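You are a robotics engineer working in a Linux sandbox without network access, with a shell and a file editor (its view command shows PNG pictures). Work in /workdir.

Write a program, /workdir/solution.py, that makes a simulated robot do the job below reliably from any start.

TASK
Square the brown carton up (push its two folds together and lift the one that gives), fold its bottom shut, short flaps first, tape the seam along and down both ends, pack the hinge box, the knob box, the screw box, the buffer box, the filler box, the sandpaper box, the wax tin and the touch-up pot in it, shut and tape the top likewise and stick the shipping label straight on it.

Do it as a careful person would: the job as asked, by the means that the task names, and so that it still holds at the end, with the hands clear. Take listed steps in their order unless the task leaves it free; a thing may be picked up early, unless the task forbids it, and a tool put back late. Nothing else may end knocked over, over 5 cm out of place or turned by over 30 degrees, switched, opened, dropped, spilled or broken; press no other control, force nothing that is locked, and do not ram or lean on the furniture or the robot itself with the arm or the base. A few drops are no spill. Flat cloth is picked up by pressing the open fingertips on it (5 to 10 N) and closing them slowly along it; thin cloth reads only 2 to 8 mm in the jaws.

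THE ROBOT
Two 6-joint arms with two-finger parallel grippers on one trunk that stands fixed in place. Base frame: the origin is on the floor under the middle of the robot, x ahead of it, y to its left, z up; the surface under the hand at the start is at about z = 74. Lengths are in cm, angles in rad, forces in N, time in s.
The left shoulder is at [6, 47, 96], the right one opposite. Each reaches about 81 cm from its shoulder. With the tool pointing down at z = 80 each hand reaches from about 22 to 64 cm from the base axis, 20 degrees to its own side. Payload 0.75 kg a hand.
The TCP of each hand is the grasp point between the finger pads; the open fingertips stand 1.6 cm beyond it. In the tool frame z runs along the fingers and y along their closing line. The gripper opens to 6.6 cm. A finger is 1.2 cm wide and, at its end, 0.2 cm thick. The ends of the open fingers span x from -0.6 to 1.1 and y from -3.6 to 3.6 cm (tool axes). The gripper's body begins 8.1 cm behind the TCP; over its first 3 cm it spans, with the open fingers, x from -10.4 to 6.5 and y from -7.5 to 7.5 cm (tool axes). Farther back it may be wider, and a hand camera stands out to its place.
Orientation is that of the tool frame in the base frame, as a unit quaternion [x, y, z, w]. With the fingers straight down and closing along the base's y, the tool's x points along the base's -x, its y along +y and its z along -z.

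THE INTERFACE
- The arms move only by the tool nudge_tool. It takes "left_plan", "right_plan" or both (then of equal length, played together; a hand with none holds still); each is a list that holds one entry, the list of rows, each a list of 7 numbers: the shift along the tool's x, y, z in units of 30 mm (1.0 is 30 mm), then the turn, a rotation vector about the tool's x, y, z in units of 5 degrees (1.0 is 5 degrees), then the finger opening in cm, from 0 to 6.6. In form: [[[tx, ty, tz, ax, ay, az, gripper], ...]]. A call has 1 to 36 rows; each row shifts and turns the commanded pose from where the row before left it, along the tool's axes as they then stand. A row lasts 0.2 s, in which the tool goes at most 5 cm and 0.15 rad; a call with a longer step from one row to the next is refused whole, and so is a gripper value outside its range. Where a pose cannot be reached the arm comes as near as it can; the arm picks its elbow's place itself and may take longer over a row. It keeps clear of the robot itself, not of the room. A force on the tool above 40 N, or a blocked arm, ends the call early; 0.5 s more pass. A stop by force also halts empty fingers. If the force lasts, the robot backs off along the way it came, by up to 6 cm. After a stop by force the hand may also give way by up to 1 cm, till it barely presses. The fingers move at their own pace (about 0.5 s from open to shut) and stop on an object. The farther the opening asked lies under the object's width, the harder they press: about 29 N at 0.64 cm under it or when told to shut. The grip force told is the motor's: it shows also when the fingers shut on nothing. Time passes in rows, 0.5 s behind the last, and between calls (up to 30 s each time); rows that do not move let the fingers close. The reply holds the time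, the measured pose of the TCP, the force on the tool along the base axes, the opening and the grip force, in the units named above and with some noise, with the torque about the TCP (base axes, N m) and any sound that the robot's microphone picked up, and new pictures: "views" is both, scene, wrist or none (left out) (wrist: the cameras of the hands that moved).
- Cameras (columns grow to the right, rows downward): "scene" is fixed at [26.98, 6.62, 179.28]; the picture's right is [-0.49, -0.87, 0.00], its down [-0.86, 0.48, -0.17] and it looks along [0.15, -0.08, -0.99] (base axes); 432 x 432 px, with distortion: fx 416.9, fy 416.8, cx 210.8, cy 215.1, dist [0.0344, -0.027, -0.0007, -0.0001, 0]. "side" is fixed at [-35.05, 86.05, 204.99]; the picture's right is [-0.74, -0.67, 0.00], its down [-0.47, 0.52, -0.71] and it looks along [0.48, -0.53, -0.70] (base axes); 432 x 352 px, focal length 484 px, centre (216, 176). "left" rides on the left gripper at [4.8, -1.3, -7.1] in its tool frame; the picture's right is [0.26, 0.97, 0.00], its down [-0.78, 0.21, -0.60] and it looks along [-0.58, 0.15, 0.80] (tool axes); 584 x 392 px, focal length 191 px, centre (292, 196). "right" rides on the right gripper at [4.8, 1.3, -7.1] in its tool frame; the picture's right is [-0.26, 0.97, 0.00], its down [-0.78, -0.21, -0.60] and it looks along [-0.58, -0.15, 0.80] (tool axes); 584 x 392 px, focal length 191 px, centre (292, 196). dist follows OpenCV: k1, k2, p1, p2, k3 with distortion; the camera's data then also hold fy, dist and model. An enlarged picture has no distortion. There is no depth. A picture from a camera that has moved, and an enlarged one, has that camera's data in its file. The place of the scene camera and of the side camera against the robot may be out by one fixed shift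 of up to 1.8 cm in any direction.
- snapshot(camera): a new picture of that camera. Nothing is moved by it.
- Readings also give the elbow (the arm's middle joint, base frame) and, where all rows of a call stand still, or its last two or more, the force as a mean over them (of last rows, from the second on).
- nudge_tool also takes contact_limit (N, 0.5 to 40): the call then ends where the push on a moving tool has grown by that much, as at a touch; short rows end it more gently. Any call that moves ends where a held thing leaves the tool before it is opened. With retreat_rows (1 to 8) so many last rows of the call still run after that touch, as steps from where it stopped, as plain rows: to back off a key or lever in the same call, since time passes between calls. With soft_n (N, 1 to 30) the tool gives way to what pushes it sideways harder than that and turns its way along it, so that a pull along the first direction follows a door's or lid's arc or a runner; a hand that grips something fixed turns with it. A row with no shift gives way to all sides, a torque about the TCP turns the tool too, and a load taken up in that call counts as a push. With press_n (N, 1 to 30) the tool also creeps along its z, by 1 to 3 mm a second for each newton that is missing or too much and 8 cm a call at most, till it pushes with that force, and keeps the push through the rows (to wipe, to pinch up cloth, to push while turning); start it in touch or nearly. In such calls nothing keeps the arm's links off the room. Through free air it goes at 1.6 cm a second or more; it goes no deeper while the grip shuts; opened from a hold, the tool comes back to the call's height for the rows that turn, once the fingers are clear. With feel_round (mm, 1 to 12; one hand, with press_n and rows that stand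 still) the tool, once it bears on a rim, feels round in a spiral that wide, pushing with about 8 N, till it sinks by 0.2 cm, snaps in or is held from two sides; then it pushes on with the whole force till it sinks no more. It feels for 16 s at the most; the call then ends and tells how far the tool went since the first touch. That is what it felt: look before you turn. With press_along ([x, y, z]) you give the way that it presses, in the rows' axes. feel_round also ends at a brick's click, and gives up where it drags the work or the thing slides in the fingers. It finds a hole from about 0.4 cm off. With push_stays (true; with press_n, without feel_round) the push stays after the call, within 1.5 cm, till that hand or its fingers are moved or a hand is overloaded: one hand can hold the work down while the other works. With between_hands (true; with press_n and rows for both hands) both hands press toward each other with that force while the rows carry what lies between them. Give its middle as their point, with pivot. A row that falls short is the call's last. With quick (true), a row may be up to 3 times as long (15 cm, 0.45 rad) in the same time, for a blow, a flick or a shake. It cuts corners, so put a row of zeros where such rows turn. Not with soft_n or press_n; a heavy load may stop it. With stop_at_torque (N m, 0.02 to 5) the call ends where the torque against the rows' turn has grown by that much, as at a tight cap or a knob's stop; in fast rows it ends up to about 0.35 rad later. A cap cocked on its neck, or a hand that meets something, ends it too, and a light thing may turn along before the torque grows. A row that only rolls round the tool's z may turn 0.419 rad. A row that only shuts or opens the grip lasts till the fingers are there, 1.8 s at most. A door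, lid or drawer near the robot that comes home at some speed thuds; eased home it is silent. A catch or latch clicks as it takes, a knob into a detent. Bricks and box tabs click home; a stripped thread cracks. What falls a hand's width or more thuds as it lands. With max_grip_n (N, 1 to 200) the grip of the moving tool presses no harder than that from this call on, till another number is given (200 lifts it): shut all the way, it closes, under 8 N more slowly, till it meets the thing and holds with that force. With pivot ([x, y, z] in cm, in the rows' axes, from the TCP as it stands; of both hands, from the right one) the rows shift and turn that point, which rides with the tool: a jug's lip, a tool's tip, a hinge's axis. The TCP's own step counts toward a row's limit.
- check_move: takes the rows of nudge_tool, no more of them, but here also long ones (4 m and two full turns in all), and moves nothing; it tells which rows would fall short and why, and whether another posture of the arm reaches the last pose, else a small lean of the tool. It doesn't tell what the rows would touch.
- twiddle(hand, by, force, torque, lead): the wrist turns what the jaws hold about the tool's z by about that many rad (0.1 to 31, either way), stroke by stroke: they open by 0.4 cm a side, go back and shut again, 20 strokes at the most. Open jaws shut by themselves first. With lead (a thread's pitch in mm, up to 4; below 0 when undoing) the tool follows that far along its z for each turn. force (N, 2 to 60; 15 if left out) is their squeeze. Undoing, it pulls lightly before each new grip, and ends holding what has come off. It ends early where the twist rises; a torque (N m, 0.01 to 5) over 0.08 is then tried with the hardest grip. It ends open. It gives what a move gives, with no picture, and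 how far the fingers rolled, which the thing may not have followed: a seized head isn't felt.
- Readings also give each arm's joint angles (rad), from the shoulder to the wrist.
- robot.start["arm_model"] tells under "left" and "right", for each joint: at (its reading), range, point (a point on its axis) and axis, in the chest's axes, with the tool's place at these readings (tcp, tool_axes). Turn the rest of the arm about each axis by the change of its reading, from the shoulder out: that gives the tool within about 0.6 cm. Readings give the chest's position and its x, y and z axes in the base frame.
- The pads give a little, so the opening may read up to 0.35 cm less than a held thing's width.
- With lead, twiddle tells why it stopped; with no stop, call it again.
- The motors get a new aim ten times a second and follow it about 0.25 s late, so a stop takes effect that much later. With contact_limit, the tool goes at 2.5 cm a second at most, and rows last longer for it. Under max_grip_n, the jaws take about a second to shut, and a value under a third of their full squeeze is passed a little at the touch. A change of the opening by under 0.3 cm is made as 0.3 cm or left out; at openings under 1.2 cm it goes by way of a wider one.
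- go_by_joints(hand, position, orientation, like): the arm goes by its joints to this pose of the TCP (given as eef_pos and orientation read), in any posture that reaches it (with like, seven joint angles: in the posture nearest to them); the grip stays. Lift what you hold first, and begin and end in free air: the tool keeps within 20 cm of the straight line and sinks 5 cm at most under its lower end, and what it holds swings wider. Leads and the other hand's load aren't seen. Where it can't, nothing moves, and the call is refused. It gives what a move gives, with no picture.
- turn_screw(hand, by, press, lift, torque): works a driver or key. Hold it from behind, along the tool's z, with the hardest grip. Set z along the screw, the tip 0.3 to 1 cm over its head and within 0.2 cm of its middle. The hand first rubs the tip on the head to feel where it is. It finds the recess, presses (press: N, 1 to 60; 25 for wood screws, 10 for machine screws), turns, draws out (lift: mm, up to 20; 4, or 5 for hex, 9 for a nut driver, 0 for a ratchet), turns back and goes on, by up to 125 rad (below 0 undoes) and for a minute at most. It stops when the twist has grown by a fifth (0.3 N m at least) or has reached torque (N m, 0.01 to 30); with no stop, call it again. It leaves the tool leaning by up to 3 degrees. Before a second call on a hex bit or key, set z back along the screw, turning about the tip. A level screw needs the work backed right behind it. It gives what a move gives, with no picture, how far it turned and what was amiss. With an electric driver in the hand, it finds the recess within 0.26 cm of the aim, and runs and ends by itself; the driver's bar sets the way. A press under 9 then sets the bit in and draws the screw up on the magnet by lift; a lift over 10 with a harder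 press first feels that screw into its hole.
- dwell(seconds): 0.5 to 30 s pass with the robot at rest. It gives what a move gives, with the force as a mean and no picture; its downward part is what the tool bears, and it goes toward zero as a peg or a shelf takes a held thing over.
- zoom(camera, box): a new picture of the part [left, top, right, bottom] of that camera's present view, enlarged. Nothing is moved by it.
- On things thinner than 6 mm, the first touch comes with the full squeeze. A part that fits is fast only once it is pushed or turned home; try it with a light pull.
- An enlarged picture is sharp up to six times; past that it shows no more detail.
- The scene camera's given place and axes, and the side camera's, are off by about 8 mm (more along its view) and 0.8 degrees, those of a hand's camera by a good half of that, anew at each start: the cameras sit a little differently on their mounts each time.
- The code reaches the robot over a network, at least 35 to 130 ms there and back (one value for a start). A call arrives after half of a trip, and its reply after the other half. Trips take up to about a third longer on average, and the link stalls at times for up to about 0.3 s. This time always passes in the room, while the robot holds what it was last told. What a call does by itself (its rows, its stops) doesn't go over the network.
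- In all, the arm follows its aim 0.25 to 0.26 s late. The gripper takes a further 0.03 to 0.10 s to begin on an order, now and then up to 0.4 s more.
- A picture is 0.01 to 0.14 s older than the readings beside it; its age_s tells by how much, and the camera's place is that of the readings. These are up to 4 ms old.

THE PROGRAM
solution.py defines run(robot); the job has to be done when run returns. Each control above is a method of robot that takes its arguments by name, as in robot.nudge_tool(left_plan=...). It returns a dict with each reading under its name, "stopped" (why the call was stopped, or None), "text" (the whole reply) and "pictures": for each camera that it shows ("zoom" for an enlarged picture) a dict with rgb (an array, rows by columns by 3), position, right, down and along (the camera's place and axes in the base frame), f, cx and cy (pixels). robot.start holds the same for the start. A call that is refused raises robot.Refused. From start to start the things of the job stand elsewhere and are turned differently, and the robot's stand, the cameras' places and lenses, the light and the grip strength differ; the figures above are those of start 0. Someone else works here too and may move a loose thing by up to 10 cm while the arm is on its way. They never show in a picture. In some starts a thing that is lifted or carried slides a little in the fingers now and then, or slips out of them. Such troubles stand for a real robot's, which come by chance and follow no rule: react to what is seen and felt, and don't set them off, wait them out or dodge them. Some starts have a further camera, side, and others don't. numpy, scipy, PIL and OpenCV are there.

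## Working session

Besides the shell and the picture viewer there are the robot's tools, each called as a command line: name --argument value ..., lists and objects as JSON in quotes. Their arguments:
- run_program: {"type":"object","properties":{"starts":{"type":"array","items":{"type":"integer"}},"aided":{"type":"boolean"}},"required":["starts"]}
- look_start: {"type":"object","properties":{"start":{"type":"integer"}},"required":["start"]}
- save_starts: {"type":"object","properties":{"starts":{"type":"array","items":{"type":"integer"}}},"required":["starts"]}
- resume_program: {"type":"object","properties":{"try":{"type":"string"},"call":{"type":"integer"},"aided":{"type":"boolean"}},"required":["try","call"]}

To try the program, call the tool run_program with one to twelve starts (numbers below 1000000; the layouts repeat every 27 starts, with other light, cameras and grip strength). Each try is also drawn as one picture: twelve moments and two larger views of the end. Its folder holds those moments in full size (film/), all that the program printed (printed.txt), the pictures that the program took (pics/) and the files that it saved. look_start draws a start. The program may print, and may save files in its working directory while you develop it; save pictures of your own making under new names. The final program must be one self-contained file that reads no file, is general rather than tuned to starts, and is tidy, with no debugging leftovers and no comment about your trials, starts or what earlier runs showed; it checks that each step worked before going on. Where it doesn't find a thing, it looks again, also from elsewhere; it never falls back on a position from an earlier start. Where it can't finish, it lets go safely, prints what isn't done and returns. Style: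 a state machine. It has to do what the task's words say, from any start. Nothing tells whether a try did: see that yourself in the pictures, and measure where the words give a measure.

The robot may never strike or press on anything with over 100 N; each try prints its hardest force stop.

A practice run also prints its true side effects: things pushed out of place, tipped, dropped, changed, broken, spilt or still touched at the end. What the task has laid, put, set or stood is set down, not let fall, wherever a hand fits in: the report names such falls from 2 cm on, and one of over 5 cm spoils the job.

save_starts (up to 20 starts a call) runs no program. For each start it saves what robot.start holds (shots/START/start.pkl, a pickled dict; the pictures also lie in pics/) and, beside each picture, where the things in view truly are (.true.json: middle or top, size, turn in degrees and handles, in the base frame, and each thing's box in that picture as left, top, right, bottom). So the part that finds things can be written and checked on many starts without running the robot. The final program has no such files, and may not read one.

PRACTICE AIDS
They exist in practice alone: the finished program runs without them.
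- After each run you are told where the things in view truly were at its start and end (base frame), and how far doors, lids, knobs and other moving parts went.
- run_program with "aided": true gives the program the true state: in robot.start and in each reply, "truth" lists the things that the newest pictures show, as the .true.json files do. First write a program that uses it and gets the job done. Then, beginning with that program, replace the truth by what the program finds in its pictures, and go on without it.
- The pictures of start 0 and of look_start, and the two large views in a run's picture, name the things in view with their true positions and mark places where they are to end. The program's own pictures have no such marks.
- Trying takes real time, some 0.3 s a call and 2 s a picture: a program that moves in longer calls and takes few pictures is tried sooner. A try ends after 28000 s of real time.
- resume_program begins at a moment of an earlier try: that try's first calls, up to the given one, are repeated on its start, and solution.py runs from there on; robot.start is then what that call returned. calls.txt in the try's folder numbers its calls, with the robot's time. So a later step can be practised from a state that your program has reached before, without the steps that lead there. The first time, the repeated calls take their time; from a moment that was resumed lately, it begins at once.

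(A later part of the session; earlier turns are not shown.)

```bash
cd /workdir; cat src/d_plan.py
```

```text
# ---------------------------------------------------------------- rating ways

BENCH_TOP = Block("bench", Pose((70, 0, TABLE - 4)), (48, 100, 4))
STAND = Block("robot's stand", Pose((0, 0, 70)), (15.5, 70, 13.5))
MAST = Block("robot's mast", Pose((-24, 0, 110)), (9, 8, 50))
SLEEVE = 3.2 * np.vstack([np.eye(3), -np.eye(3)])
PLENTY = 4.0


def clearance(points, obstacles):
    """The least distance of the points from the obstacles, PLENTY at most."""
    low, high, least = points.min(axis=0) - PLENTY, points.max(axis=0) + PLENTY, PLENTY
    for obstacle in obstacles:
        if (obstacle.low < high).all() and (obstacle.high > low).all():
            near = points[((points > obstacle.low - least) & (points < obstacle.high + least)).all(axis=1)]
            least = max(-1, min(least, obstacle.distance(near).min(initial=PLENTY)))
    return least


def arm_points(hand, q, opening, load=None):
    elbow, wrist, tool = chain(hand, q)
    forearm = (np.linspace(elbow, wrist, 9)[:, None] + SLEEVE).reshape(-1, 3)
    return np.vstack([tool @ hull(opening), forearm, *([] if load is None else [tool @ load])])


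def arm_blocks(arm):
    elbow, wrist, tool = chain(arm.hand, arm.q)
    parts = [fingers(arm.grip), *BODY.values(), *([] if arm.load is None else [arm.load])]
    forearm = Block("other arm", Pose((elbow + wrist) / 2, axes(wrist - elbow, EZ + 0.1 * EX)), (3.5, 3.5, FOREARM / 2))
    return [forearm] + [Block.around("other arm", tool, part) for part in parts]


def ease(q):
    """Degrees left before the arm is at a limit, stretched, folded or straight in its wrist."""
    return min(slack(q), abs(q[4]) - 12, 165 - q[2], q[2] - 36)


def soft(share):
    """A merit that is full at 1 and falls steeply under 0.3."""
    return min(share, 1) - 4 * max(0.3 - share, 0)


def rate(hand, poses, opening=0, obstacles=(), posture=0, enough=1.5):
    """The merit of a row of tool poses, 2 at best and under 0 if the arm or the room hardly allow them."""
    path = [postures(hand, poses[0])[0][posture]]
    for pose in poses[1:]:
        path.append(inverse(hand, pose, path[-1]))
    least = min(map(ease, path))
    if least < -3:
        return 5 * least / 8 - 6
    room = min(clearance(arm_points(hand, q, opening), obstacles) for q in path) if obstacles else PLENTY
    merits = soft(least / 8), soft(room / enough)
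    return sum(merits) if min(merits) > 0 else min(merits) + min(max(merits), 0)


def best_of(options, merit):
    """The highest merit among the options, and that option."""
    return max(((merit(*option), option) for option in options), key=lambda pair: pair[0])


def joint_line(*stops):
    path = []
    for a, b in zip(stops, stops[1:]):
        path += list(np.linspace(a, b, int(np.max(np.abs(b - a) / vec(4, 4, 5, 7, 7, 8))) + 2)[1:])
    return path


def raised(hand, q, height):
    """The posture with the wrist at least so high and the tool turned the same."""
    _, wrist, tool = chain(hand, q)
    out = wrist - shoulder(hand)
    up = max(out[2], height - shoulder(hand)[2])
    inward = min(1, np.sqrt(max(56 ** 2 - up ** 2, 0)) / np.hypot(*out[:2]))
    return np.clip(inverse(hand, tool + (np.r_[out[:2] * inward, up] - out), q), JOINT_LOW + 5, JOINT_HIGH - 5)


def route(arm, goal, obstacles):
    """A path of joint angles to the goal that keeps clear of the obstacles."""
    hand, start = arm.hand, arm.aim + arm.offsets

    def room(q):
        return clearance(arm_points(hand, q, arm.grip, arm.load), obstacles)

    def shortfall(path):
        ends = [forward(hand, q).p for q in (start, goal)]
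        for q in path:
            away = [np.linalg.norm(forward(hand, q).p - end) for end in ends]
            yield min(2.2, *(have - 0.3 + cm / 6 for have, cm in zip(end_room, away))) - room(q)

    def detours():
        yield []
        for height in (104, 110, 116, 123, 130):
            up, down = raised(hand, start, height), raised(hand, goal, height)
            yield from ([up], [down], [up, down])
        dice = np.random.default_rng(0)
        for _ in range(120):
            height = dice.uniform(105, 132)
            middle = start + (goal - start) * dice.uniform(0, 1, 6) + dice.normal(0, 1, 6) * vec(14, 10, 12, 12, 14, 0)
            yield [raised(hand, q, height) for q in (start, np.clip(middle, JOINT_LOW + 8, JOINT_HIGH - 15), goal)]

    end_room, least, best = (room(start), room(goal)), np.inf, None
    for stops in detours():
        path, worst = joint_line(start, *stops, goal), 0
        for lack in shortfall(path):
            worst = max(worst, lack)
            if worst >= least:
                break
        else:
            least, best = worst, path
            if worst == 0:
                break
    if least > 2:
        raise NoWay(f"the {hand} arm has no free way")
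    return best


# ---------------------------------------------------------------- looking

def stance(x, y, z, head, pitch, roll=0):
    return tip_at((x, y, z), rz(head) @ ry(-pitch) @ DOWN @ rz(roll))


SURVEY = [(stance(31, 15, 103, -30, -5), stance(31, -15, 103, 30, -5)),
          (stance(34, 32, 106, 5, 0), stance(36, -42, 102, -10, 0)),
          (stance(47, 28, 106, -70, 35, -45), stance(48, -36, 104, 80, 35, 50)),
          (stance(55, 17, 99, -10, 18), stance(58, -26, 99, 10, 18)),
          (stance(44, 13, 95, 25, 8), stance(44, -14, 95, -25, 8)),
          (stance(30, 14, 92, -15, 50), stance(30, -14, 92, 15, 50)),
          (stance(24, 20, 112, 25, 30, 40), stance(24, -20, 112, -25, 30, -40)),
          (stance(38, 11, 110, -75, 30), stance(38, -11, 110, 75, 30))]
PARKED = {hand: stance(28, -33 * side, 110, 50 * side, 0) for hand, side in SIDE.items()}
LENS, CLEAR_VIEW = vec(4.8, 0, -7.1), 9


def vantage(arm, target, eyes, obstacles):
    """The merit and pose of the best way to have the target in clear view from one of these places."""
    def pose(eye, roll):
        R = axes(target - eye, shoulder(arm.hand) - eye - 20 * EZ) @ rz(roll) @ ry(CLEAR_VIEW)
        return Pose(eye - R @ LENS, R)

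    def merit(eye, roll):
        change = np.abs(postures(arm.hand, pose(eye, roll))[0][0] - arm.q).max()
        return rate(arm.hand, [pose(eye, roll)], OPEN, obstacles, enough=PLENTY) - change / 400

    value, option = best_of(product(eyes, range(-90, 91, 30)), merit)
    return value, pose(*option)


def eyes_above(hand, target, distance):
    home = heading(shoulder(hand) - target)
    return [target + rz(home + aside) @ ry(lean) @ EZ * distance for lean in (10, 30, 50) for aside in (-40, 0, 40)]


# ---------------------------------------------------------------- squaring and standing up

class Squaring:
    """The left fingers stop fold A while the right ones lead fold C up and over, so far that the carton springs
    back to square; on the way it is pushed `shift` to the right. A flat carton only gives if the tips of the shut
    fingers squeeze it right on its two crease lines. One that gapes is met at the angle `start`."""

    STOPPED, LAST = 92, 137
    CREASES = {LEFT: 0.25, RIGHT: 0.9}

    def __init__(self, blank, start, shift, x=0.0):
        self.blank, self.start, self.shift, self.x = blank, start, shift, x
        self.stop_style, self.lead_style = (27, 27, 0), (-25 if start else 22, 0)
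        self.heights, self.squeeze = dict(self.CREASES), 0.8 if start else 1.65
        self.reached = self.lower = 0

    def frame(self, angle):
        return self.blank @ Pose((0, -self.shift * ramp(max(angle, self.reached), max(self.start, 56), self.STOPPED), 0))

    def carton(self, angle, reached=0):
        frame = self.frame(max(angle, reached))
        return Carton(LYING, *(frame @ vec(0, -2 * WIDE * cosd(angle), 0))[:2], heading(frame.R[:, 0]), 90 - angle)

    def press(self, angle):
        """How far each hand aims into the carton."""
        more = 0 if self.start else (self.squeeze - 1.65) / 2
        return np.interp(angle, (12, 30, 50), (self.squeeze, 0.8 + more, 0.4 + more / 2))

    def stop(self, angle, out=None):
        least, most, pitch = self.stop_style
        R = ry(-pitch * ramp(angle, 20, 60)) @ rx(-np.clip(angle - 43, least, most)) @ DOWN
        _, y, z = (tip_at((0, 0, 0), R) @ hull(0)).T
        inside = (-y - z / np.tan(np.radians(max(angle, 20))))[z < 2 * WIDE * sind(max(angle, 20))].max()
        rise = 1.1 * ramp(angle, 42, 56)
        out = max(inside, 0.2) + (-self.press(angle) if out is None else out) - rise * cosd(angle) / sind(max(angle, 20))
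        height = self.heights[LEFT] - 0.3 * ramp(angle, 15, 40) + rise
        return self.frame(angle) @ tip_at((self.x, FOLD_A + out, height), R)

    def lead(self, angle, out=None):
        """The fingertips in the crease of fold C or, if the carton gapes, the fingers' slanting side against it."""
        tilt, pitch = self.lead_style
        along = vec(0, -cosd(angle), sind(angle))
        ridge = vec(self.x, HINGE_B, 0.3) + 17.1 * along
        ridge += unit(vec(self.x, FOLD_A, 0.3) - ridge) * (self.press(angle) if out is None else -out)
        if self.start:
            tilt, touch = np.interp(angle, (15, 45, 92), (10, 0, tilt)), vec(0.25, 0.95, -0.4)
            ridge -= along * (np.interp(angle, (45, 85, 105, 135), (0, 0.9, 0.9, 0.2)) + self.lower * ramp(angle, 135, 105))
        else:
            tilt, touch = np.interp(angle, (30, 90, 150), (tilt, 24, 18)), TIP * EZ
            ridge += vec(0, -0.2, np.interp(angle, (0, 6), (self.heights[RIGHT] - 0.3, 0)))
            ridge -= along * np.interp(angle, (8, 40, 85, 105, 135), (0, 0.4, 0.9, 0.9, 0.2))
        return self.frame(angle) @ Pose(ridge, ry(-pitch * ramp(angle, 30, 90)) @ rx(tilt) @ DOWN) @ Pose(-touch)

    def angles(self, last, step):
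        return np.linspace(self.start, last, int((last - self.start) / step) + 2)

    def stop_way(self):
        beside = self.stop(self.start, 1.3) + -self.CREASES[LEFT] * EZ
        return [beside + 7 * EZ, beside, *map(self.stop, self.angles(self.STOPPED, 16))]

    def lead_way(self):
        beside = self.lead(self.start, 2.2) if self.start else self.lead(0, 1.3) + -self.CREASES[RIGHT] * EZ
        return [beside + 7 * EZ, beside, *map(self.lead, self.angles(self.LAST, 20))]

    def sweep(self):
        angles = self.angles(self.LAST + 3, 10)
        return np.vstack([self.carton(max(a, 3)).points() for a in angles] + [self.carton(60, self.LAST).points()])

    def room(self):
        """The points near the bench that the carton and the hands pass through."""
        hands = [pose @ hull(0) for pose in self.stop_way()[1::2]] + [self.lead_way()[1] @ hull(0)]
        points = np.vstack([self.sweep(), *hands])
        return points[points[:, 2] < TABLE + 9]

    def choose_styles(self, obstacles):
        def left(*style):
            self.stop_style = style
            return rate(LEFT, self.stop_way(), 0, obstacles, enough=1.2) + (style[0] + style[1]) / 200 - style[2] / 100

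        def right(*style):
            self.lead_style = style
            return rate(RIGHT, self.lead_way(), 0, obstacles) - abs(style[0] - leans[0]) / 40 - style[1] / 100 + 0.2

        tilts = [(27, 40), (27, 27)] + [(14, 36), (14, 20)] * bool(self.start)
        leans = (-25, -17) if self.start else (27, 20)
        a, self.stop_style = best_of([(*tilt, pitch) for tilt in tilts for pitch in (0, 15)], left)
        b, self.lead_style = best_of(product(leans, (0, 12, 24, 34)), right)
        return min(a, b) + (a + b) / 4


def plan_squaring(blank, start, obstacles, goods=(), slide=False):
    """The merit and the plan. The goods can be set aside and, with `slide`, the flat carton be slid to a better
    place first; it should come to lie where both arms work well."""
    def place(pull, push, shift):
        plan = Squaring(blank @ Pose((-pull, push, 0)), start, shift)
        x, y, _ = plan.frame(plan.LAST).p
        room = plan.room()
        effort = (pull + push) / 15 + 0.5 * bool(pull + push) + shift / 60
        effort += 0.4 * sum(clearance(room, good.blocks()) < 0.9 for good in goods)
        return 1.5 * soft(clearance(room, obstacles) / 1.4) - abs(x - 40) / 25 - abs(y + 10) / 25 - effort, plan

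    slides = product((0, 3, 6, 9), (0, 2.5, 4.5, 6.5)) if slide else [(0, 0)]
    places = [place(*way, shift) for way in slides for shift in range(0, 25, 3)]
    plans = [(merit - abs(x) / 20, Squaring(plan.blank, start, plan.shift, x))
             for merit, plan in sorted(places, key=lambda pair: -pair[0])[:8] for x in (0, -2.5, 2)]
    return max(((merit + plan.choose_styles(obstacles), plan) for merit, plan in plans), key=lambda pair: pair[0])


def plan_sliding(blank, goal, obstacles):
    """The hand and its way that drag the flat carton along under the open fingertips."""
    def way(hand, roll, pitch):
        R = ry(-pitch) @ DOWN @ rz(roll)
        return [pose @ tip_at((0, HINGE_B + 3.5, 0), R) for pose in (blank, blank.toward(goal, 1.25))]

    options = product(SIDE, (0, -45, 45, -90, 90), (0, 15))
    option = best_of(options, lambda *o: rate(o[0], [way(*o)[0] + 7 * EZ, *way(*o)], 5, obstacles) - abs(o[1]) / 300 - o[2] / 30)[1]
    return option[0], way(*option)


def end_tool(hand, tilt):
    """The tool closing across the seam, tilted from straight down to point away from this hand's end."""
    return axes((0, SIDE[hand] * sind(tilt), -cosd(tilt)), (0, -SIDE[hand], 0))


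class Standing:
    """The left hand pinches the upper long flap of the lying carton and stands the carton on its other flaps."""

    MIDDLE = Pose((0, 0, -HIGH))

    def __init__(self, carton, goal, swing, lift, early):
        self.carton, self.goal, self.lift, self.early = carton, goal, lift, early
        self.pinch = Pose((WIDE, 1, 7.4), end_tool(LEFT, swing))
        self.held = flap_pose(Pose(), 0, 1, -4) @ flap_pose(Pose(), 0, 1, 0).inv() @ self.pinch

    def approach(self):
        grasp = self.carton.top @ self.pinch
        return [grasp + self.carton.foot.R @ vec(-4.5, 2.5, 0.4), grasp]

    def tops(self):
        first, last = self.carton.top @ self.MIDDLE + self.lift * EZ, self.goal.top @ self.MIDDLE + 5 * EZ
        return [Pose(first.toward(last, min(1, part * self.early)).p, first.toward(last, part).R) @ self.MIDDLE.inv()
                for part in np.linspace(0, 1, 11)]

    def carry(self):
        return [top @ self.held for top in self.tops()]

    def merit(self, obstacles):
        body = self.carton.top.inv() @ self.carton.points()
        room = min(clearance(top @ body, obstacles) for top in self.tops())
        return min(rate(LEFT, [*self.approach(), *self.carry(), self.goal.top @ self.pinch], 4, obstacles), 2 * soft(room / 2.5))


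def plan_standing(carton, work, obstacles):
    def plan(swing, lift, early, yaw):
        return Standing(carton, Carton(BOTTOM_UP, *work.p[:2], yaw), swing, lift, early)

    merit, option = best_of(product((35, 25, 45, 55), (10, 13), (1, 2.5), (45, 35)),
                            lambda *o: plan(*o).merit(obstacles) - abs(o[0] - 35) / 100 - o[1] / 100 - o[2] / 50 + o[3] / 100)
    return merit, plan(*option)


# ---------------------------------------------------------------- flaps and tape

SHORT_ARC = [(6 * sind(a) - 0.3 * cosd(a), 6 * cosd(a) + 0.2 * sind(a)) for a in range(0, 61, 10)] + \
            [(5.3, 2), (5.3, 1), (5.2, 0), (4.8, -1), (4.3, -2.5), (3.6, -4)]


def short_pusher(carton, hand, inward, up, gap=6.4, squared=0.0):
    """The inner fingertip so far in from this hand's short flap's hinge; the outer finger straddles the wall."""
    side = SIDE[hand]
    hinge = Pose((WIDE, -side * LONG, 0), rz(-carton.shear * (1 - squared))) @ Pose((-WIDE, 0, 0), rz(90 - 90 * side))
    return carton.top @ hinge @ tip_at((2.5, inward - gap / 2, up), ry(-15) @ DOWN)


def long_pusher(top, hand, angle, out=0.0, radius=6.3, shift=(0, 0, 0)):
    """The open fingertips on this hand's long flap."""
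    side = -SIDE[hand]
    flap = flap_pose(top @ Pose(4 * EY), 0, side, angle)
    tilt, twist = (45, np.interp(angle, (0, 80), (-28, 0))) if hand == LEFT else (33, 0)
    R = turn(flap.R[:, 0], twist) @ top.R @ rz(90 + 90 * side) @ ry(-tilt) @ DOWN
    return tip_at(flap @ vec(0.5 + out, 0, radius) + top.R @ shift, R)


def seam_holder(top, up):
    """The open left hand, a finger on each long flap."""
    return top @ tip_at((0, 7, up), end_tool(LEFT, 35))


GUN_GRIP = Pose((-4.1, -1.7, GUN_HIGH - 0.55), DOWN @ rz(180))
# The stretches aim off the seam by as much as the arm and the gun give way under the push.
Stretch = namedtuple("Stretch", "first last normal depth leans lengths retries")
RETRIES = ((0, 0.4), (1, 0.3), (-1, 0.3))
NEAR_END = Stretch(vec(-0.5, -13.6, -3.1), vec(-0.6, -13.6, -0.1), -EY, 2.1, (-20, -20), 2, RETRIES)
SEAM = Stretch(vec(-0.35, -12, 1.4), vec(0.1, 10.8, 1.4), EZ, 0.8, (-12, -12, -5, 16), 14, RETRIES)
FAR_END = Stretch(vec(0.4, 13.6, 0.3), vec(0.4, 13.6, -3.7), EY, 1.7, (66, 66), 17, RETRIES[:1])


def gun_at(top, point, lean, skew=0):
    """The gun with its roller at this point of the carton's top frame, its handle leaning toward +y.
    At the far end it is skewed toward the arm."""
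    R = ry(-skew * ramp(lean, 16, 45)) @ rx(-lean) @ np.c_[-EZ, -EY, -EX]
    return top @ Pose(point - R @ ROLLER, R)


def plan_skew(top, hanging):
    def merit(skew):
        q = postures(RIGHT, gun_at(top, FAR_END.first + EY, FAR_END.leans[0], skew) @ hanging)[0][0]
        return min((q[2] - 36) / 3, slack(q)) - skew / 10

    return max(range(0, 15, 2), key=merit)


def plan_gun_grip(gun, home, obstacles):
    """The tool's pose in the gun's frame for taking it where it lies and laying it back at `home`."""
    def grip(twist, pitch):
        return Pose(GUN_GRIP.p, ry(-pitch) @ rz(twist) @ GUN_GRIP.R)

    def merit(twist, pitch):
        way = [grip(twist, pitch) + up for up in (vec(0, 0, 0), 5 * EZ, vec(-4, 0, 14))]
        reach = min(rate(RIGHT, [place @ pose for pose in way], 5, obstacles) for place in (gun, home))
        return reach - abs(twist) / 20 - abs(pitch) / 30

    return grip(*best_of(product((0, -6, 6, -12, 12), (0, -8, 8)), merit)[1])


# ---------------------------------------------------------------- turning over

def squeezers(bottom, out, aslant=0.0, steep=0.0):
    """Both hands on the end walls; `bottom` lies in the taped bottom, z toward the top."""
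    poses = {}
    for hand, swing, pitch in ((LEFT, 41 * aslant, 25 * steep - 12 * aslant), (RIGHT, 24 * aslant, 22 * steep)):
        side, lean = SIDE[hand], rx(-SIDE[hand] * pitch) @ rz(swing)
        up = EZ * 2.5 * (1 if pitch >= 0 else -1)
        tip = vec(0, -side * (LONG + out + 0.5 * abs(sind(swing))), 6.4) + up - lean @ up
        poses[hand] = bottom @ tip_at(tip, lean @ axes((0, side, 0), EX))
    return poses


def needed_room(work, packing):
    """Points that the carton and the hands pass just over the bench once the carton stands."""
    outline = patch(-WIDE, WIDE, -LONG, LONG) + 1.5 * EZ
    points = [work.toward(packing, part) @ outline for part in np.linspace(0, 1, 8)]
    points += [pose @ hull(5) for out in (0, 1.8) for pose in squeezers(packing, out, 0, 1).values()]
    points = np.vstack(points)
    return points[points[:, 2] < TABLE + 6]


# ---------------------------------------------------------------- goods

FLOOR, HOVER = 0.6, 6.0
LONG_FLATS, SHORT_FLATS = ("filler box", "sandpaper box"), ("buffer box", "wax tin", "screw box")
# The flat goods go to the ends, under the short flaps; the rest is stacked in the middle, clear of the flaps' arcs.
Slot = namedtuple("Slot", "x end names base")
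SLOTS = [*(Slot(x, end, LONG_FLATS + SHORT_FLATS, None) for x, end in ((-3.5, 1), (3.5, -1), (3.5, 1), (-3.5, -1))),
         Slot(3.7, 0, ("hinge box",), None), Slot(-3.7, 0, ("knob box",), None),
         Slot(-3.7, 0, SHORT_FLATS, "knob box"), Slot(3.7, 0, ("touch-up pot",), "hinge box")]
Pick = namedtuple("Pick", "hand pitch yaw lean")


def item_grip(item, pitch, yaw=0.0, lean=0.0):
    """The tool in the item's frame, closing across its width."""
    R = rz(yaw) @ rx(lean) @ ry(-pitch) @ DOWN
    tips = max(0.6 + 2.6 * abs(sind(lean)), item.height - 2.3) + 0.3 * abs(sind(pitch))
    return Pose(EZ * (tips - TIP * R[2, 2]) + R[:, 1] * R[2, 1] * (item.height / 2 - tips - TIP) - 0.25 * R[:, 0], R)


def wide_for(item, spare=2.2):
    return round(min(OPEN, item.width + spare), 1)


def pick_options(item, obstacles):
    """For each hand and pitch, the best way to take the item with its merit, best first."""
    period = 15 if item.round else 90 if item.length < item.width + 0.5 else 180
    found = []
    for hand, pitch in product(SIDE, range(-48, 49, 6)):
        def merit(yaw, off, lean):
            grasp = item.pose @ item_grip(item, pitch, yaw + off, lean)
            above = [grasp, grasp + 4 * EZ]
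            return rate(hand, above, wide_for(item, 2.2 + abs(off) / 20), obstacles, enough=1.2) - abs(off) / 30 - abs(lean) / 15

        value, style = best_of(product(range(0, 360, period), [0] if item.round else (0, -12, 12, -24, 24), [0]), merit)
        if value < 0.8 and not item.round:
            value, style = best_of(product(range(0, 360, period), (0, -12, 12, -24, 24), (0, -9, 9, -17, 17)), merit)
        if value > -0.2:
            found.append((value - abs(pitch) / 80, Pick(hand, pitch, style[0] + style[1], style[2])))
    return sorted(found, reverse=True)


def in_slot(foot, item, place, facing, lean, nod):
    """The held item's frame at its place; it leans so that the hand stays between the flaps."""
    x, y, z = place
    R = ry(-np.sign(x) * lean) @ rz(-90 * facing) @ ry(-nod)
    return foot @ Pose((x, y, z + item.width / 2 * sind(lean) + item.length / 2 * abs(sind(nod))), R)


def way_into(foot, hand, place, release):
    """Tool poses from over the carton's flaps down to the release."""
    over = Pose(foot @ vec(0, place[1] * 0.3, 24), release.R)
    for _ in range(10):
        if ease(postures(hand, over)[0][0]) < 4:
            over = Pose(over.p, turn(np.cross(EZ, shoulder(hand) - over.p), 4) @ over.R)
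    return [over, release + (8.5 - place[2]) * EZ, release]


def plan_packing(item, picks, foot, place, obstacles):
    """The merit, the best of the picks and the way of holding the item at its place (facing, lean, nod)."""
    def merit(pick, facing, lean, nod):
        release = in_slot(foot, item, place, facing, lean, nod) @ item_grip(item, pick.pitch)
        way = [release + (8.5 - place[2]) * part * EZ for part in (0, 0.5, 1)]
        return rate(pick.hand, way, wide_for(item, 1.2), obstacles, enough=0.7) - abs(nod) / 25 - lean / 100

    found = (-np.inf, None, None)
    for taking, pick in picks:
        if taking + 1.85 + min(taking, 1.85) > found[0]:
            placing, style = best_of(product([pick], (1, -1), (15, 19, 23), (0, -8, 8, -14, 14)), merit)
            found = max(found, (taking + placing + min(taking, placing), pick, style[1:]), key=lambda one: one[0])
    return found


def plan_setting_aside(item, busy, clutter, obstacles):
    """The merit, the pick and the held item's frame at a free place, away from the `busy` points."""
    places = np.mgrid[24:66:1.5, -60:44:1.5, TABLE + 1:TABLE + 2].reshape(3, -1).T
    free = np.min([cKDTree(busy[:, :2]).query(places[:, :2])[0] + 0.5, clutter.margin(places) + 1,
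                   *(obstacle.distance(places) for obstacle in obstacles)], axis=0) - np.hypot(item.length, item.width) / 2

    found = (-np.inf, None, None)
    for taking, pick in pick_options(item, obstacles)[:10]:
        stretch = np.linalg.norm((places - shoulder(pick.hand))[:, :2], axis=1)
        liking = 1.5 * np.minimum(free / 2.5, 1) - np.maximum(stretch - 52, 0) / 14 - np.maximum(26 - stretch, 0) / 10
        liking -= np.linalg.norm(places - item.pose.p, axis=1) / 150
        liking[(free < 0.3) | (stretch > 57 + 20 * abs(sind(pick.pitch)))] = -np.inf
        for _ in range(5):
            k = liking.argmax()
            if taking + 2 + min(taking, 2) + liking[k] <= found[0]:
                break
            spot, outward = places[k, :2], heading(places[k] - shoulder(pick.hand))

            def merit(aside):
                release = on_table(*spot, outward + aside) @ item_grip(item, pick.pitch)
                return rate(pick.hand, [release, release + 4 * EZ], wide_for(item), obstacles) - abs(wrap(aside, 180)) / 90

            placing, (aside,) = best_of(product(range(-180, 180, 30)), merit)
            found = max(found, (taking + placing + min(taking, placing) + liking[k], pick, on_table(*spot, outward + aside)),
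                        key=lambda one: one[0])
            liking[np.linalg.norm(places - places[k], axis=1) < 5] = -np.inf
    return found


def plan_dragging(item, obstacles):
    """The merit, the hand and its way that drag the item toward that hand's shoulder under the fingertips."""
    outline = item.pose @ patch(-item.length / 2, item.length / 2, -item.width / 2, item.width / 2) + 1.5 * EZ

    def way(hand, aside, pitch, swing):
        home = heading(shoulder(hand) - item.pose.p)
        first = tip_at(item.pose.p + item.height * EZ, rz(home + 180 + swing) @ ry(-pitch) @ DOWN)
        return [first + 5 * EZ, first, first + 8 * rz(home + aside)[:, 0]]

    def merit(hand, aside, pitch, swing):
        poses = way(hand, aside, pitch, swing)
        room = min(clearance(outline + (poses[2].p - poses[1].p) * part, obstacles) + 1.5 - 1.5 * part for part in (0.3, 0.6, 1))
        return rate(hand, poses, 2, obstacles) + 2 * soft(room / 3) - abs(aside) / 90 - pitch / 100 - abs(swing) / 100

    value, option = best_of(product(SIDE, range(-80, 81, 20), (10, 25, 40, 52), (0, -30, 30)), merit)
    return value, option[0], way(*option)


# ---------------------------------------------------------------- the label

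LABEL_OVER = (15, 12, 1.2)
LABEL_WAY = [(15, 6, 1.2), (15, 4.3, 1.2), (17, 3, 0.55), (21, 1.5, 0.1), (25, 0.5, 0)]
LABEL_OFF = [(25, 1.1, -2), (27, 2.5, -3.5), (38, 7, -3.5)]


def label_tool(sheet, swing, pitch, up=0.0, ahead=0.0):
    """The tool that pinches the free end of a label lying at `sheet`."""
    return sheet @ tip_at((1.5 - LABEL_LONG + ahead, 0, up), rz(swing) @ ry(pitch) @ axes(EX, EY))


def label_place(top, facing):
    return top @ Pose((3.8, 0, 0.3), rz(90 * facing))


def plan_label(label, top, obstacles, carton):
    """The merit, the swing and pitch at which the right hand takes the label, and the way it faces on the carton."""
    sheet = label + FEEDER_HIGH * EZ

    def merit(swing, pitch, facing):
        pinch = label_tool(sheet, swing, pitch)
        back = sheet.R @ rz(swing) @ -EX
        laying = [label_tool(label_place(top, facing), swing, *step) for step in (LABEL_OVER, *LABEL_WAY[::4], *LABEL_OFF)]
        return min(rate(RIGHT, [pinch + 3.5 * back, pinch, pinch + 4 * back + 11 * EZ], 2.5, obstacles + carton, 1, 1.0),
                   rate(RIGHT, laying, 0, obstacles, 1)) - abs(swing) / 80 - abs(pitch - 15) / 50

    return best_of(product(range(-50, 71, 10), (15, 21, 27), (-1, 1)), merit)
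```

```bash
cd /workdir; cat src/dev.py | cut -c1-220
```

```text
# ---- development helpers
import pickle, time, os, sys, types, traceback, copy
_mod=types.ModuleType('devmod'); sys.modules['devmod']=_mod
for _k,_v in list(globals().items()):
    if isinstance(_v,type) and _v.__module__==__name__: _v.__module__='devmod'; setattr(_mod,_k,_v)
np.set_printoptions(precision=2,suppress=True,linewidth=250)
DRY=os.environ.get('DRY')
LOG=open('log.txt','w',buffering=1)
def say(*a): print(re.sub(r'\[ +','[',re.sub(r'(?<=\S) +',' ',' '.join(map(str,a)))),file=LOG)
NAMES={'flat carton':'brown carton','tape gun':'red tape gun'}
class Rec:
    def __init__(s,robot):
        s.r=robot; s.start=robot.start; s.Refused=robot.Refused; s.n=0; s.truth={}; s.see(robot.start); s.clock=0
    def see(s,r):
        s.clock=r.get('clock',getattr(s,'clock',0))
        for t in r.get('truth') or []: s.truth[t['name']]=dict(t,n=s.n)
    def __getattr__(s,name):
        if name.startswith('__'): raise AttributeError
        f=getattr(s.r,name)
        def g(**k):
            r=f(**k); s.n+=1; s.see(r); return r
        return g
def logged(name,show):
    f=globals()[name]
    def g(*a,**k):
        t=time.time(); r=f(*a,**k); say('  PLAN',name,show(r,*a),'%.1fs'%(time.time()-t)); return r
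    globals()[name]=g
logged('plan_squaring',lambda r,*a:'%.2f slide %s shift %s x %s stop %s lead %s'%(r[0],(a[0].inv()@r[1].blank).p[:2],r[1].shift,r[1].x,r[1].stop_style,r[1].lead_style))
logged('plan_standing',lambda r,*a:'%.2f lift %s early %s yaw %s swing %.0f'%(r[0],r[1].lift,r[1].early,r[1].goal.values[2],np.degrees(np.arcsin(-r[1].pinch.R[1,2]))))
logged('plan_gun_grip',lambda r,*a:'off %.0f'%r.gap(GUN_GRIP)[1])
logged('plan_label',lambda r,*a:'%.2f %s'%r)
logged('plan_packing',lambda r,i,pk,f,pl,o:'%s %.2f %s %s at %s best pick %.2f'%(i.name,r[0],r[1] and tuple(r[1]),r[2],np.round(pl,1),pk[0][0] if pk else -9))
logged('pick_options',lambda r,i,*a:'%s %s %d'%(i.name,i.pose.p[:2].round(),len(r)))
logged('plan_setting_aside',lambda r,i,*a:'%s %.2f %s %s -> %s'%(i.name,r[0],r[1] and tuple(r[1]),i.pose.p[:2].round(),r[2] and r[2].p[:2]))
logged('plan_dragging',lambda r,i,*a:'%s %.2f %s %s'%(i.name,r[0],r[1],r[2][2].p))
_route=route
def route(arm,goal,obstacles):
    t=time.time(); p=_route(arm,goal,obstacles)
    c=[clearance(arm_points(arm.hand,q,arm.grip,arm.load),obstacles) for q in p]; k=int(np.argmin(c))
    if c[k]<.7 or time.time()-t>2:
        P=arm_points(arm.hand,p[k],arm.grip,arm.load); say('  ROUTE',arm.hand,'room %.1f at %d/%d'%(c[k],k,len(p)),min(obstacles,key=lambda o:o.distance(P).min()).name,'%.1fs'%(time.time()-t))
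    return p
class DevMotion(Motion):
    job=None
    def trace(s,paths,**o):
        w=[]
        for h,p in paths.items():
            p=np.array(p); sl=[slack(q) for q in p]; k=int(np.argmin(sl))
            if sl[k]<2 or p[:,2].max()>164: w.append('%s slack %.0f at %d/%d q=%s'%(h,sl[k],k,len(p),np.round(p[k])))
            if np.abs(p[:,4]).min()<8 and sys._getframe(1).f_code.co_name=='move': w.append('%s singular %.0f'%(h,np.abs(p[:,4]).min()))
        if DRY and sys._getframe(1).f_code.co_name=='move':
            n=len(p); low={}; j=s.job; W=j.obstacles(j.carton,j.blank)+[BENCH_TOP] if j.state not in('pack','take_label') else j.obstacles()
            for k in range(0,n):
                pts={h:arm_points(h,paths[h][k] if h in paths else a.q,a.grip,a.load if j.state=='tape' else None) for h,a in s.arms.items()}
                for h in paths:
                    for B in W:
                        d=clearance(pts[h],[B])
                        if d<low.get((h,B.name),(-1.05 if B.name=='bench' and j.state in('square','open_up','clear') else .3,))[0]: low[h,B.name]=(d,k)
                if np.linalg.norm(pts[LEFT].mean(0)-pts[RIGHT].mean(0))<35:
                    d=cKDTree(pts[LEFT]).query(pts[RIGHT],distance_upper_bound=3)[0].min()
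                    if d<low.get(('hands',''),(1.2,))[0]: low['hands','']=(d,k)
            w+=['%s/%s %.1f at %d/%d'%(*key,*v,n) for key,v in low.items()]
        if w: say('  WARN',where(),'; '.join(w))
        return super().trace(paths,**o)
    def play(s,commands,**o):
        if DRY:
            for h in commands:
                a=s.arms[h]; a.joints=a.aim.copy(); a.command=commands[h][-1]; a.reported=forward(h,a.joints); a.opening=a.grip
            s.robot.n+=1; s.robot.clock+=.2*len(commands[h])+.6; s.heard.update(['snap']*where().startswith('tear_off')); return
        r=super().play(commands,**o); t=''
        for h in commands:
            a=s.arms[h]; t+=' %s %s e%s F%s g%.1f'%(h[0],np.round(a.tip,1),np.round(a.pose.p-a.goal.p,1),np.round(a.force).astype(int),a.opening)
            if a.load is not None: t+=' G%.0f'%s.reply[h+'_gripper_force']+(' T%s'%np.round(s.reply[h+'_wrist_torque'],2))*(s.job.state=='tape')
        extra=[l for l in s.reply['text'].split('\n') if not re.match(r'(left|right)_(eef_pos|orientation|force|wrist_torque|opening|gripper_force|joint angles|elbow|mean force):|chest|clock|stops so|(left|right) joints 
        say(s.robot.n,'%.0f'%s.reply['clock'],where(),t,*extra)
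        if any('heard' in l and not re.fullmatch(r'heard: (rip|snap)',l) for l in extra) or r: say('  NOTE',s.robot.n,where(),*extra)
        return r
def where():
    f=sys._getframe(1); skip=('play','trace','move','go','push','travel','where','swing','jaws','roll','lead','press','_press','lower','carry','look_at','view_carton')
    while f.f_code.co_name in skip: f=f.f_back
    return '%s:%d'%(f.f_code.co_name,f.f_lineno)
class DevJob(Job):
    state=''
    def __init__(s,robot):
        super().__init__(Rec(robot)); s.motion=DevMotion(s.robot); s.arms=s.motion.arms; s.motion.job=s
    def true(s,name,fresh=12):
        t=s.robot.truth.get(NAMES.get(name,name)); return t if t and t['n']>=s.robot.n-fresh else None
    def err(s,thing):
        t=s.true(thing.name,30)
        if not t or thing.pose is None: return '?'
        yaw=t['yaw']+90*(thing.name in('flat carton','shipping label'))
        return '%s %.0f'%(np.round(thing.pose.p[:2]-t['centre'][:2],1),wrap(thing.yaw-yaw,90 if 'knob' in thing.name else 180)*(not getattr(thing,'round',0)))
    def carton_truth(s,c):
        t=s.true('brown carton')
        if not t: return '?'
        T={k[13:]:v['now'] for k,v in s.robot.truth.items() if 'now' in v and v['n']>=s.robot.n-12}
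        w=[f(T[k]) for k,f in(('right wall',float),('left wall',float),('back wall',lambda v:180-v)) if k in T]
        front=c.panels()[2]; mid=(front[0]+front[1])/2; mid=mid-c.top.R[:,2]*HIGH
        if c.stance==UPRIGHT: mid=c.top@vec(WIDE,0,-HIGH)
        m='top' if c.stance==UPRIGHT else 'bottom'; order=('back','front') if c.stance==UPRIGHT else ('front','back')
        return 'err %s yaw %.0f tilt %s wall %s/%.0f flaps %s / %s'%(np.round(mid-t['centre'],1),wrap(c.values[2]-t['yaw']-90,180),t['tilt'],w[:1],90-c.shear,[T.get('%s %s flap'%(k,m)) for k in('right','left',*order)],np
    def keep(s,tag,views,*more):
        with open('views.pkl','ab') as f:
            out=[]
            for v in views:
                u=copy.copy(v); u.colours=None; u.arm=copy.copy(v.arm); u.rgb=cv2.imencode('.png',v.rgb)[1]; out.append(u)
            pickle.dump((tag,s.robot.n,out,more,s.robot.truth),f)
    def save(s):
        d={k:v for k,v in vars(s).items() if k not in('robot','motion')}
        if s.clutter is not None:
            if not os.path.exists('clutter.pkl'): pickle.dump(s.clutter,open('clutter.pkl','wb'))
            d.pop('clutter'); d['fixed']=[b for b in s.fixed if b is not s.clutter]
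        with open('state.pkl','ab') as f: pickle.dump((s.robot.n,d),f)
    def restore(s,run,n):
        f=open('/workdir/runs/%s/state.pkl'%run,'rb')
        while 1:
            k,d=pickle.load(f)
            if k==n: break
        vars(s).update(d); s.motion.arms=s.arms; s.robot.n=n; s.clutter=pickle.load(open('/workdir/runs/%s/clutter.pkl'%run,'rb'))
        s.fixed.append(s.clutter)
        if 'clock' in s.robot.start: s.motion.take(s.robot.start)
    def search(s,thing,views,near=None):
        before=thing.pose; r=super().search(thing,views,near)
        if before is not None: say('  SEARCH',thing.name,r,before.p[:2],'->',thing.pose.p[:2],s.err(thing))
        return r
    def follow(s,thing,views):
        before=thing.pose; m=refit(views,thing)[1]; r=super().follow(thing,views)
        say('  SEE',thing.name,r,'m%.2f'%m,'moved %.1f'%thing.pose.gap(before)[0],'err',s.err(thing))
        if len(views)<9 or thing is s.blank: s.keep('follow',views,thing)
        return r
    def check_stowed(s,item,hand):
        super().check_stowed(item,hand); t=s.true(item.name)
        say('  STOWED',item.name,s.packed[item.name].p,'true',t and (np.round(s.carton.foot.inv()@t['centre'],1),wrap(t['yaw']-s.carton.values[2]-90,180).round(),t['tilt']))
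    def bears_down(s,h,*a):
        r=super().bears_down(h,*a) or bool(DRY); say('  BEARS',r,'%.2f'%(s.arms[h].pose.p-s.arms[h].goal.p)[2],s.arms[h].force)
        return r and not (SABOTAGE and s.state=='open_up')
    def squeeze(s):
        F=super().squeeze(); L,R=s.arms.values(); say('  SQUEEZE %.0f %.2f'%(F,np.linalg.norm(L.tip-R.tip)-np.linalg.norm(L.goal.ahead(TIP).p-R.goal.ahead(TIP).p))); return F
JOB=[None]
_fit_carton=fit_carton
def fit_carton(views,guesses,loose=(12,12,12,12)):
    j=JOB[0]; t=time.time(); c,m=_fit_carton(views,guesses,loose); say('  CARTON',j.state,c.stance,len(views),'m%.2f'%m,np.round(c.values[:3],1),j.carton_truth(c),'%.1fs'%(time.time()-t))
    j.keep('carton',views,guesses,loose,c); return c,m
_fit_held_gun=fit_held_gun
def fit_held_gun(view,last):
    j=JOB[0]; x,m=_fit_held_gun(view,last); j.held=x,m
    if not last.any(): say('  GUN m%.2f'%m,x)
    if m<.45 or not last.any(): j.keep('gun',[view],last,x)
    return x,m
_press=Taping.press
def press(s,stretch,cm):
    r=_press(s,stretch,cm); j=s.worker; o=''; snap='SNAP' if s.heard['snap'] else ''
    if DRY:
        r=(cm%2==0) and (stretch is not SEAM or cm>0) or stretch is SEAM and cm==23; r=r if stretch is not FAR_END else cm%2==1; s.lengths+=r; s.silent*=not r; return r
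    if j.robot.truth and TRUE_ROLLER and (stretch is not SEAM or cm in(0,6,12,18,23) or s.silent>1):
        t=j.true('tape gun',0); c=j.true('brown carton',400)
        if t and c:
            G=j.arms[RIGHT].pose@s.hanging.inv(); d=unit(np.array(t['centre'])-t['handles'][0]); z=unit(G.R[:,2]-d*(d@G.R[:,2])); T=Pose(t['centre'],axes(z,turn(z,-10.36)@d))
            yaw=j.carton.values[2]; yaw+=wrap(c['yaw']+90-yaw,180); C=Pose(c['centre'],rz(yaw))@Pose((-WIDE if j.carton.stance==UPRIGHT else WIDE,0,HIGH)); o=C.inv()@(T@ROLLER)
            a=C.R.T@T.R[:,0]; o='%.1f,%.1f,%.1f,s%.0f'%(*o,s.seat[2])
    say('  TAPE','NSF'[[stretch is x for x in(NEAR_END,SEAM,FAR_END)].index(True)],'%g'%cm,'%.1f'%s.aside,'%.2f'%s.deeper,'RIP' if r else '-',s.lengths,snap or '.',o or '.','trim',s.trim,'seat',s.seat,'m%.2f'%j.held[1],'
Taping.press=press
TRUE_ROLLER=False
class DryJob(DevJob):
    def survey(s):
        import json,glob
        T={t['name']:t for f in glob.glob('/workdir/shots/%s/pics/*.true.json'%DRY) for t in json.load(open(f))['things']}
        T.update(pickle.load(open('/workdir/extra.pkl','rb')).get(int(DRY),{}))
        c=T['brown carton']; s.blank.pose=K=on_table(*c['centre'][:2],wrap(c['yaw']+90,180))
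        g=T.get('red tape gun'); s.gun.pose=on_table(*g['centre'][:2],g['yaw']) if g else on_table(max(K.p[0],40)+5,K.p[1]-41+min(0,5-heading(K.R[:,0]))*.2,10)
        l=T['shipping label']; s.label.pose=on_table(*l['centre'][:2],l['yaw']+90)
        for n,i in s.items.items(): i.pose=on_table(*T[n]['centre'][:2],T[n]['yaw'])
        r=([t['centre'] for n,t in T.items() if n=='end rail']+[(0,min((32.5,37.5,42.5),key=lambda y:abs(y-46-K.p[1])))])[0]; dx=5*(int(DRY) in(6,15)); y=r[1]
        C=s.clutter=Clutter.__new__(Clutter); cells=np.moveaxis(np.indices(C.CELLS),0,-1)+C.low
        front=max(69+dx,max(i.pose.p[0] for i in s.items.values() if abs(i.pose.p[1]-y+35)<24)+3.3)
        B=[Block('',Pose((45.5+dx,y,74)),(10,4.5,4)),Block('',Pose((30.5+dx,y+4,74)),(2.2,7.5,3)),Block('',Pose((front+15,y-38,74)),(15,20,40)),Block('',Pose((45+dx,y+25,74)),(9,14,4))]+[Block('',Pose((x+dx,y,74)),(1.5,2
        solid=np.min([b.distance(cells) for b in B],axis=0)<0
        C.field=np.float32(ndimage.distance_transform_edt(~solid)-ndimage.distance_transform_edt(solid))-.5
        C.inland=ndimage.distance_transform_edt((cells[:,:,0,0]>22+dx)&(cells[:,:,0,1]>y-97))
        s.choose_workplace(); s.fixed.append(C)
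        for h,a in s.arms.items(): a.joints=postures(h,SURVEY[-1][h==RIGHT])[0][0]; a.aim=a.joints.copy()
        return 'clear'
    def snap(s,hand): return None
    def see(s,*hands): return [None]
    def locate(s,thing,views=()): pass
    def holds(s,*a): return True
    def squeeze(s): return 22
    def lower(s,h,r): s.push(**{h:r})
    def gives(s,plan,h):
        a=np.r_[0:31:5]; s.push(left=list(map(plan.stop,a)),right=list(map(plan.lead,a))); return True
    def check_stowed(s,*a): pass
    def save(s): pass
if DRY:
    def fit_carton(views,guesses,loose=None):
        if len(views)<2: say('  WARN',JOB[0].state,'views',len(views))
        return guesses[0],1
    def fit_held_gun(view,last): return vec(0,0,float(os.environ.get('SWING',0))*last.any()+1e-3,0),1
    def refit(views,thing): return thing.pose,1
RESUME={}
STOP_AT=os.environ.get("STOP")
def run(robot):
    job=JOB[0]=(DryJob if DRY else DevJob)(robot); job.state='survey'
    k=int(re.search(r'start(\d+)',os.getcwd()).group(1)) if not DRY else 0
    job.number=k
    if k in RESUME and not DRY: job.restore(*RESUME[k])
    visits=Counter()
    try:
        while job.state not in('done',STOP_AT) and job.robot.clock<CUT:
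            visits[job.state]+=1
            if visits[job.state]>min(MOST_VISITS.get(job.state,6),PATIENCE if job.state=='recover' else 99):
                job.state='done' if job.state=='give_up' else 'give_up'; continue
            job.save(); say('STATE',job.state,job.robot.n,'t %.0f'%job.robot.clock)
            try: job.state=getattr(job,job.state)()
            except (Trouble,robot.Refused) as e:
                say('TROUBLE',job.state,job.robot.n,e,[f.lineno for f in traceback.extract_tb(e.__traceback__)[1:3]])
                if DRY: raise
                job.robot.snapshot(camera='scene'); job.state=job.state if job.state=='give_up' else 'recover'
    except Exception as e:
        say('FAIL',job.state,job.robot.n,repr(e),'' if isinstance(e,Trouble) else traceback.format_exc())
    if not DRY: job.robot.snapshot(camera='scene')
    say('END',job.state,job.robot.n,'t %.0f'%job.robot.clock,job.undone)
PATIENCE=3
CUT=1250
SABOTAGE={}
```

```bash
cd /workdir; grep -n -iE "drag|does not slide" runs/093_start150/log.txt | head -20 | cut -c1-220; ls runs/093_start150 | head -30; ls runs/093_start150/pics | wc -l
```

```text
446:  PLAN plan_dragging screw box 3.06 left [58.99 17.06 77.79] 0.2s
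449:396 737 drag:1890 l [66.6 12.1 78.2] e[0.1 0.1 -0.1] F[-9 4 2] g2.0
450:397 738 drag:1892 l [67.2 11.8 77.4] e[0.6 -0.2 1.2] F[-8 2 9] g2.0
452:398 741 drag:1895 l [59.9 16.1 76.4] e[0.3 0.1 0.3] F[8 -3 -6] g2.0
453:399 742 drag:1897 l [59.5 16.2 81.9] e[-0. 0.1 0.1] F[7 -3 -5] g2.0
456:TROUBLE pack 400 the screw box does not slide [2299, 1875]
471:  PLAN plan_dragging screw box 3.08 left [58.91 17.04 77.79] 0.2s
475:415 766 drag:1890 l [66.5 12. 78.2] e[0. -0.1 -0.1] F[-8 3 3] g2.0
476:416 768 drag:1892 l [66.9 11.7 77.4] e[0.5 -0.3 1.3] F[-6 3 8] g2.0
478:417 770 drag:1895 l [59.6 16. 76.3] e[0.1 -0.1 0.2] F[6 -2 -5] g2.0
479:418 771 drag:1897 l [59.6 16.1 82.1] e[0. 0.1 0.3] F[7 -2 -3] g2.0
482:TROUBLE pack 419 the screw box does not slide [2299, 1875]
497:  PLAN plan_dragging screw box 3.05 left [58.38 15.89 77.79] 0.2s
503:436 798 drag:1890 l [66.2 12.1 78.1] e[-0.2 0.1 -0.2] F[-1 0 3] g2.0
504:437 799 drag:1892 l [66.8 11.7 77.4] e[0.4 -0.3 1.3] F[-6 4 8] g2.0
506:438 802 drag:1895 l [59.5 16.3 76.2] e[0.1 0.3 0.1] F[6 -5 -5] g2.0
507:439 803 drag:1897 l [59.4 16.4 81.7] e[0. 0.3 -0.1] F[5 -5 -4] g2.0
510:TROUBLE pack 440 the screw box does not slide [2299, 1875]
525:  PLAN plan_dragging screw box 3.08 left [58.95 17.1 77.79] 0.3s
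531:457 830 drag:1890 l [66.6 11.7 78.3] e[0.1 -0.3 0. ] F[-8 4 3] g2.0
calls.txt
clutter.pkl
film
film.png
log.txt
pics
printed.txt
solution.py
state.pkl
views.pkl
300
```

```bash
cd /workdir; sed -n 436,458p runs/093_start150/log.txt | cut -c1-200; ls runs/093_start150/pics | grep -E "^(39[3-9]|40[01])"; grep -n -E "drag:|plan_dragging|BEARS" runs/093_start1{42,45,61}/log.txt | grep -v -E "BEARS True 0\.[5-9]" | cut -c1-170 | head -50
```

```text
389 721 stow:2316 l [34.2 -1.4 84.2] e[0. -0.2 0.3] F[0 -1 1] g4.2 G25
390 723 stow:2316 l [34.4 -1.3 81.1] e[0.2 -0.1 0.2] F[0 -1 2] g4.2 G24
391 724 let_go:1945 l [34.4 -1.2 81. ] e[0.3 -0. 0. ] F[-1 3 2] g5.6
392 727 stow:2320 l [31.5 -1.3 96.3] e[-0.1 -0. -0.2] F[1 0 -3] g5.6
  STOWED touch-up pot [3.72 0.39 4.2 ] true (array([3.6, 0.3, 6. ]), np.float64(-36.0), 0)
STATE pack 393 t 727
  PLAN pick_options screw box [67. 12.] 0 0.3s
  PLAN plan_packing screw box -inf None None at [-3.2 0.4 4.6] best pick -9.00 0.0s
  PLAN pick_options screw box [67. 12.] 0 0.3s
  PLAN plan_setting_aside screw box -inf None [67. 12.] -> None 0.3s
  PLAN plan_dragging screw box 3.06 left [58.99 17.06 77.79] 0.2s
394 735 hover:1906 l [66.5 12.1 81.8] e[-0. 0.1 0. ] F[0 0 2] g2.0
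  SEE screw box True m1.00 moved 0.1 err [0.2 0. ] -0
396 737 drag:1890 l [66.6 12.1 78.2] e[0.1 0.1 -0.1] F[-9 4 2] g2.0
397 738 drag:1892 l [67.2 11.8 77.4] e[0.6 -0.2 1.2] F[-8 2 9] g2.0
  BEARS True 1.25 [-8. 2.3 9.1]
398 741 drag:1895 l [59.9 16.1 76.4] e[0.3 0.1 0.3] F[8 -3 -6] g2.0
399 742 drag:1897 l [59.5 16.2 81.9] e[-0. 0.1 0.1] F[7 -3 -5] g2.0
  SEARCH screw box True [59.58 16.05] -> [66.5 11.94] [0.2 -0.1] 0
  SEE screw box True m1.00 moved 0.0 err [0.2 -0.1] 0
TROUBLE pack 400 the screw box does not slide [2299, 1875]
STATE recover 401 t 742
402 744 unhand:2419 l [59.4 16.3 81.9] e[-0.2 0.2 0.1] F[6 -2 -4] g3.2 r [27.8 -33.3 110.6] e[-0.2 -0.3 0.6] F[-1 0 -1] g6.6
395_left.json
395_left.png
397_left.json
397_left.png
runs/093_start161/log.txt:362:  PLAN plan_dragging filler box 2.31 left [57.37 13.48 77.19] 0.2s
runs/093_start161/log.txt:366:314 575 drag:1890 l [64.3 8. 77.6] e[-0.4 0. -0.1] F[-10 4 4] g2.0
runs/093_start161/log.txt:367:315 576 drag:1892 l [65.1 7.7 77. ] e[0.3 -0.2 1.5] F[-8 4 10] g2.0
runs/093_start161/log.txt:368:  BEARS True 1.47 [-8. 3.9 10.5]
runs/093_start161/log.txt:369:316 579 drag:1895 l [58.3 12.5 75.7] e[0.3 0.1 0.2] F[8 -3 -5] g2.0
runs/093_start161/log.txt:370:317 580 drag:1897 l [58.2 12.5 81.2] e[0.1 0.1 0. ] F[5 -2 -3] g2.0
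runs/093_start161/log.txt:388:  PLAN plan_dragging filler box 2.50 left [56.34 7.25 77.43] 0.2s
runs/093_start161/log.txt:393:334 606 drag:1890 l [64.4 8. 77.8] e[-0.2 -0.1 0.1] F[3 -2 3] g2.0
runs/093_start161/log.txt:394:335 607 drag:1892 l [65.1 7.8 76.9] e[0.4 -0.3 1.3] F[-5 3 8] g2.0
runs/093_start161/log.txt:395:  BEARS True 1.34 [-4.6 2.6 7.6]
runs/093_start161/log.txt:396:336 609 drag:1895 l [57.5 7.4 76.9] e[0.8 0.2 1.3] F[9 -6 0] g2.0
runs/093_start161/log.txt:397:337 611 drag:1897 l [56.8 7.4 81.3] e[0.1 0.2 0.1] F[5 -3 -4] g2.0
```

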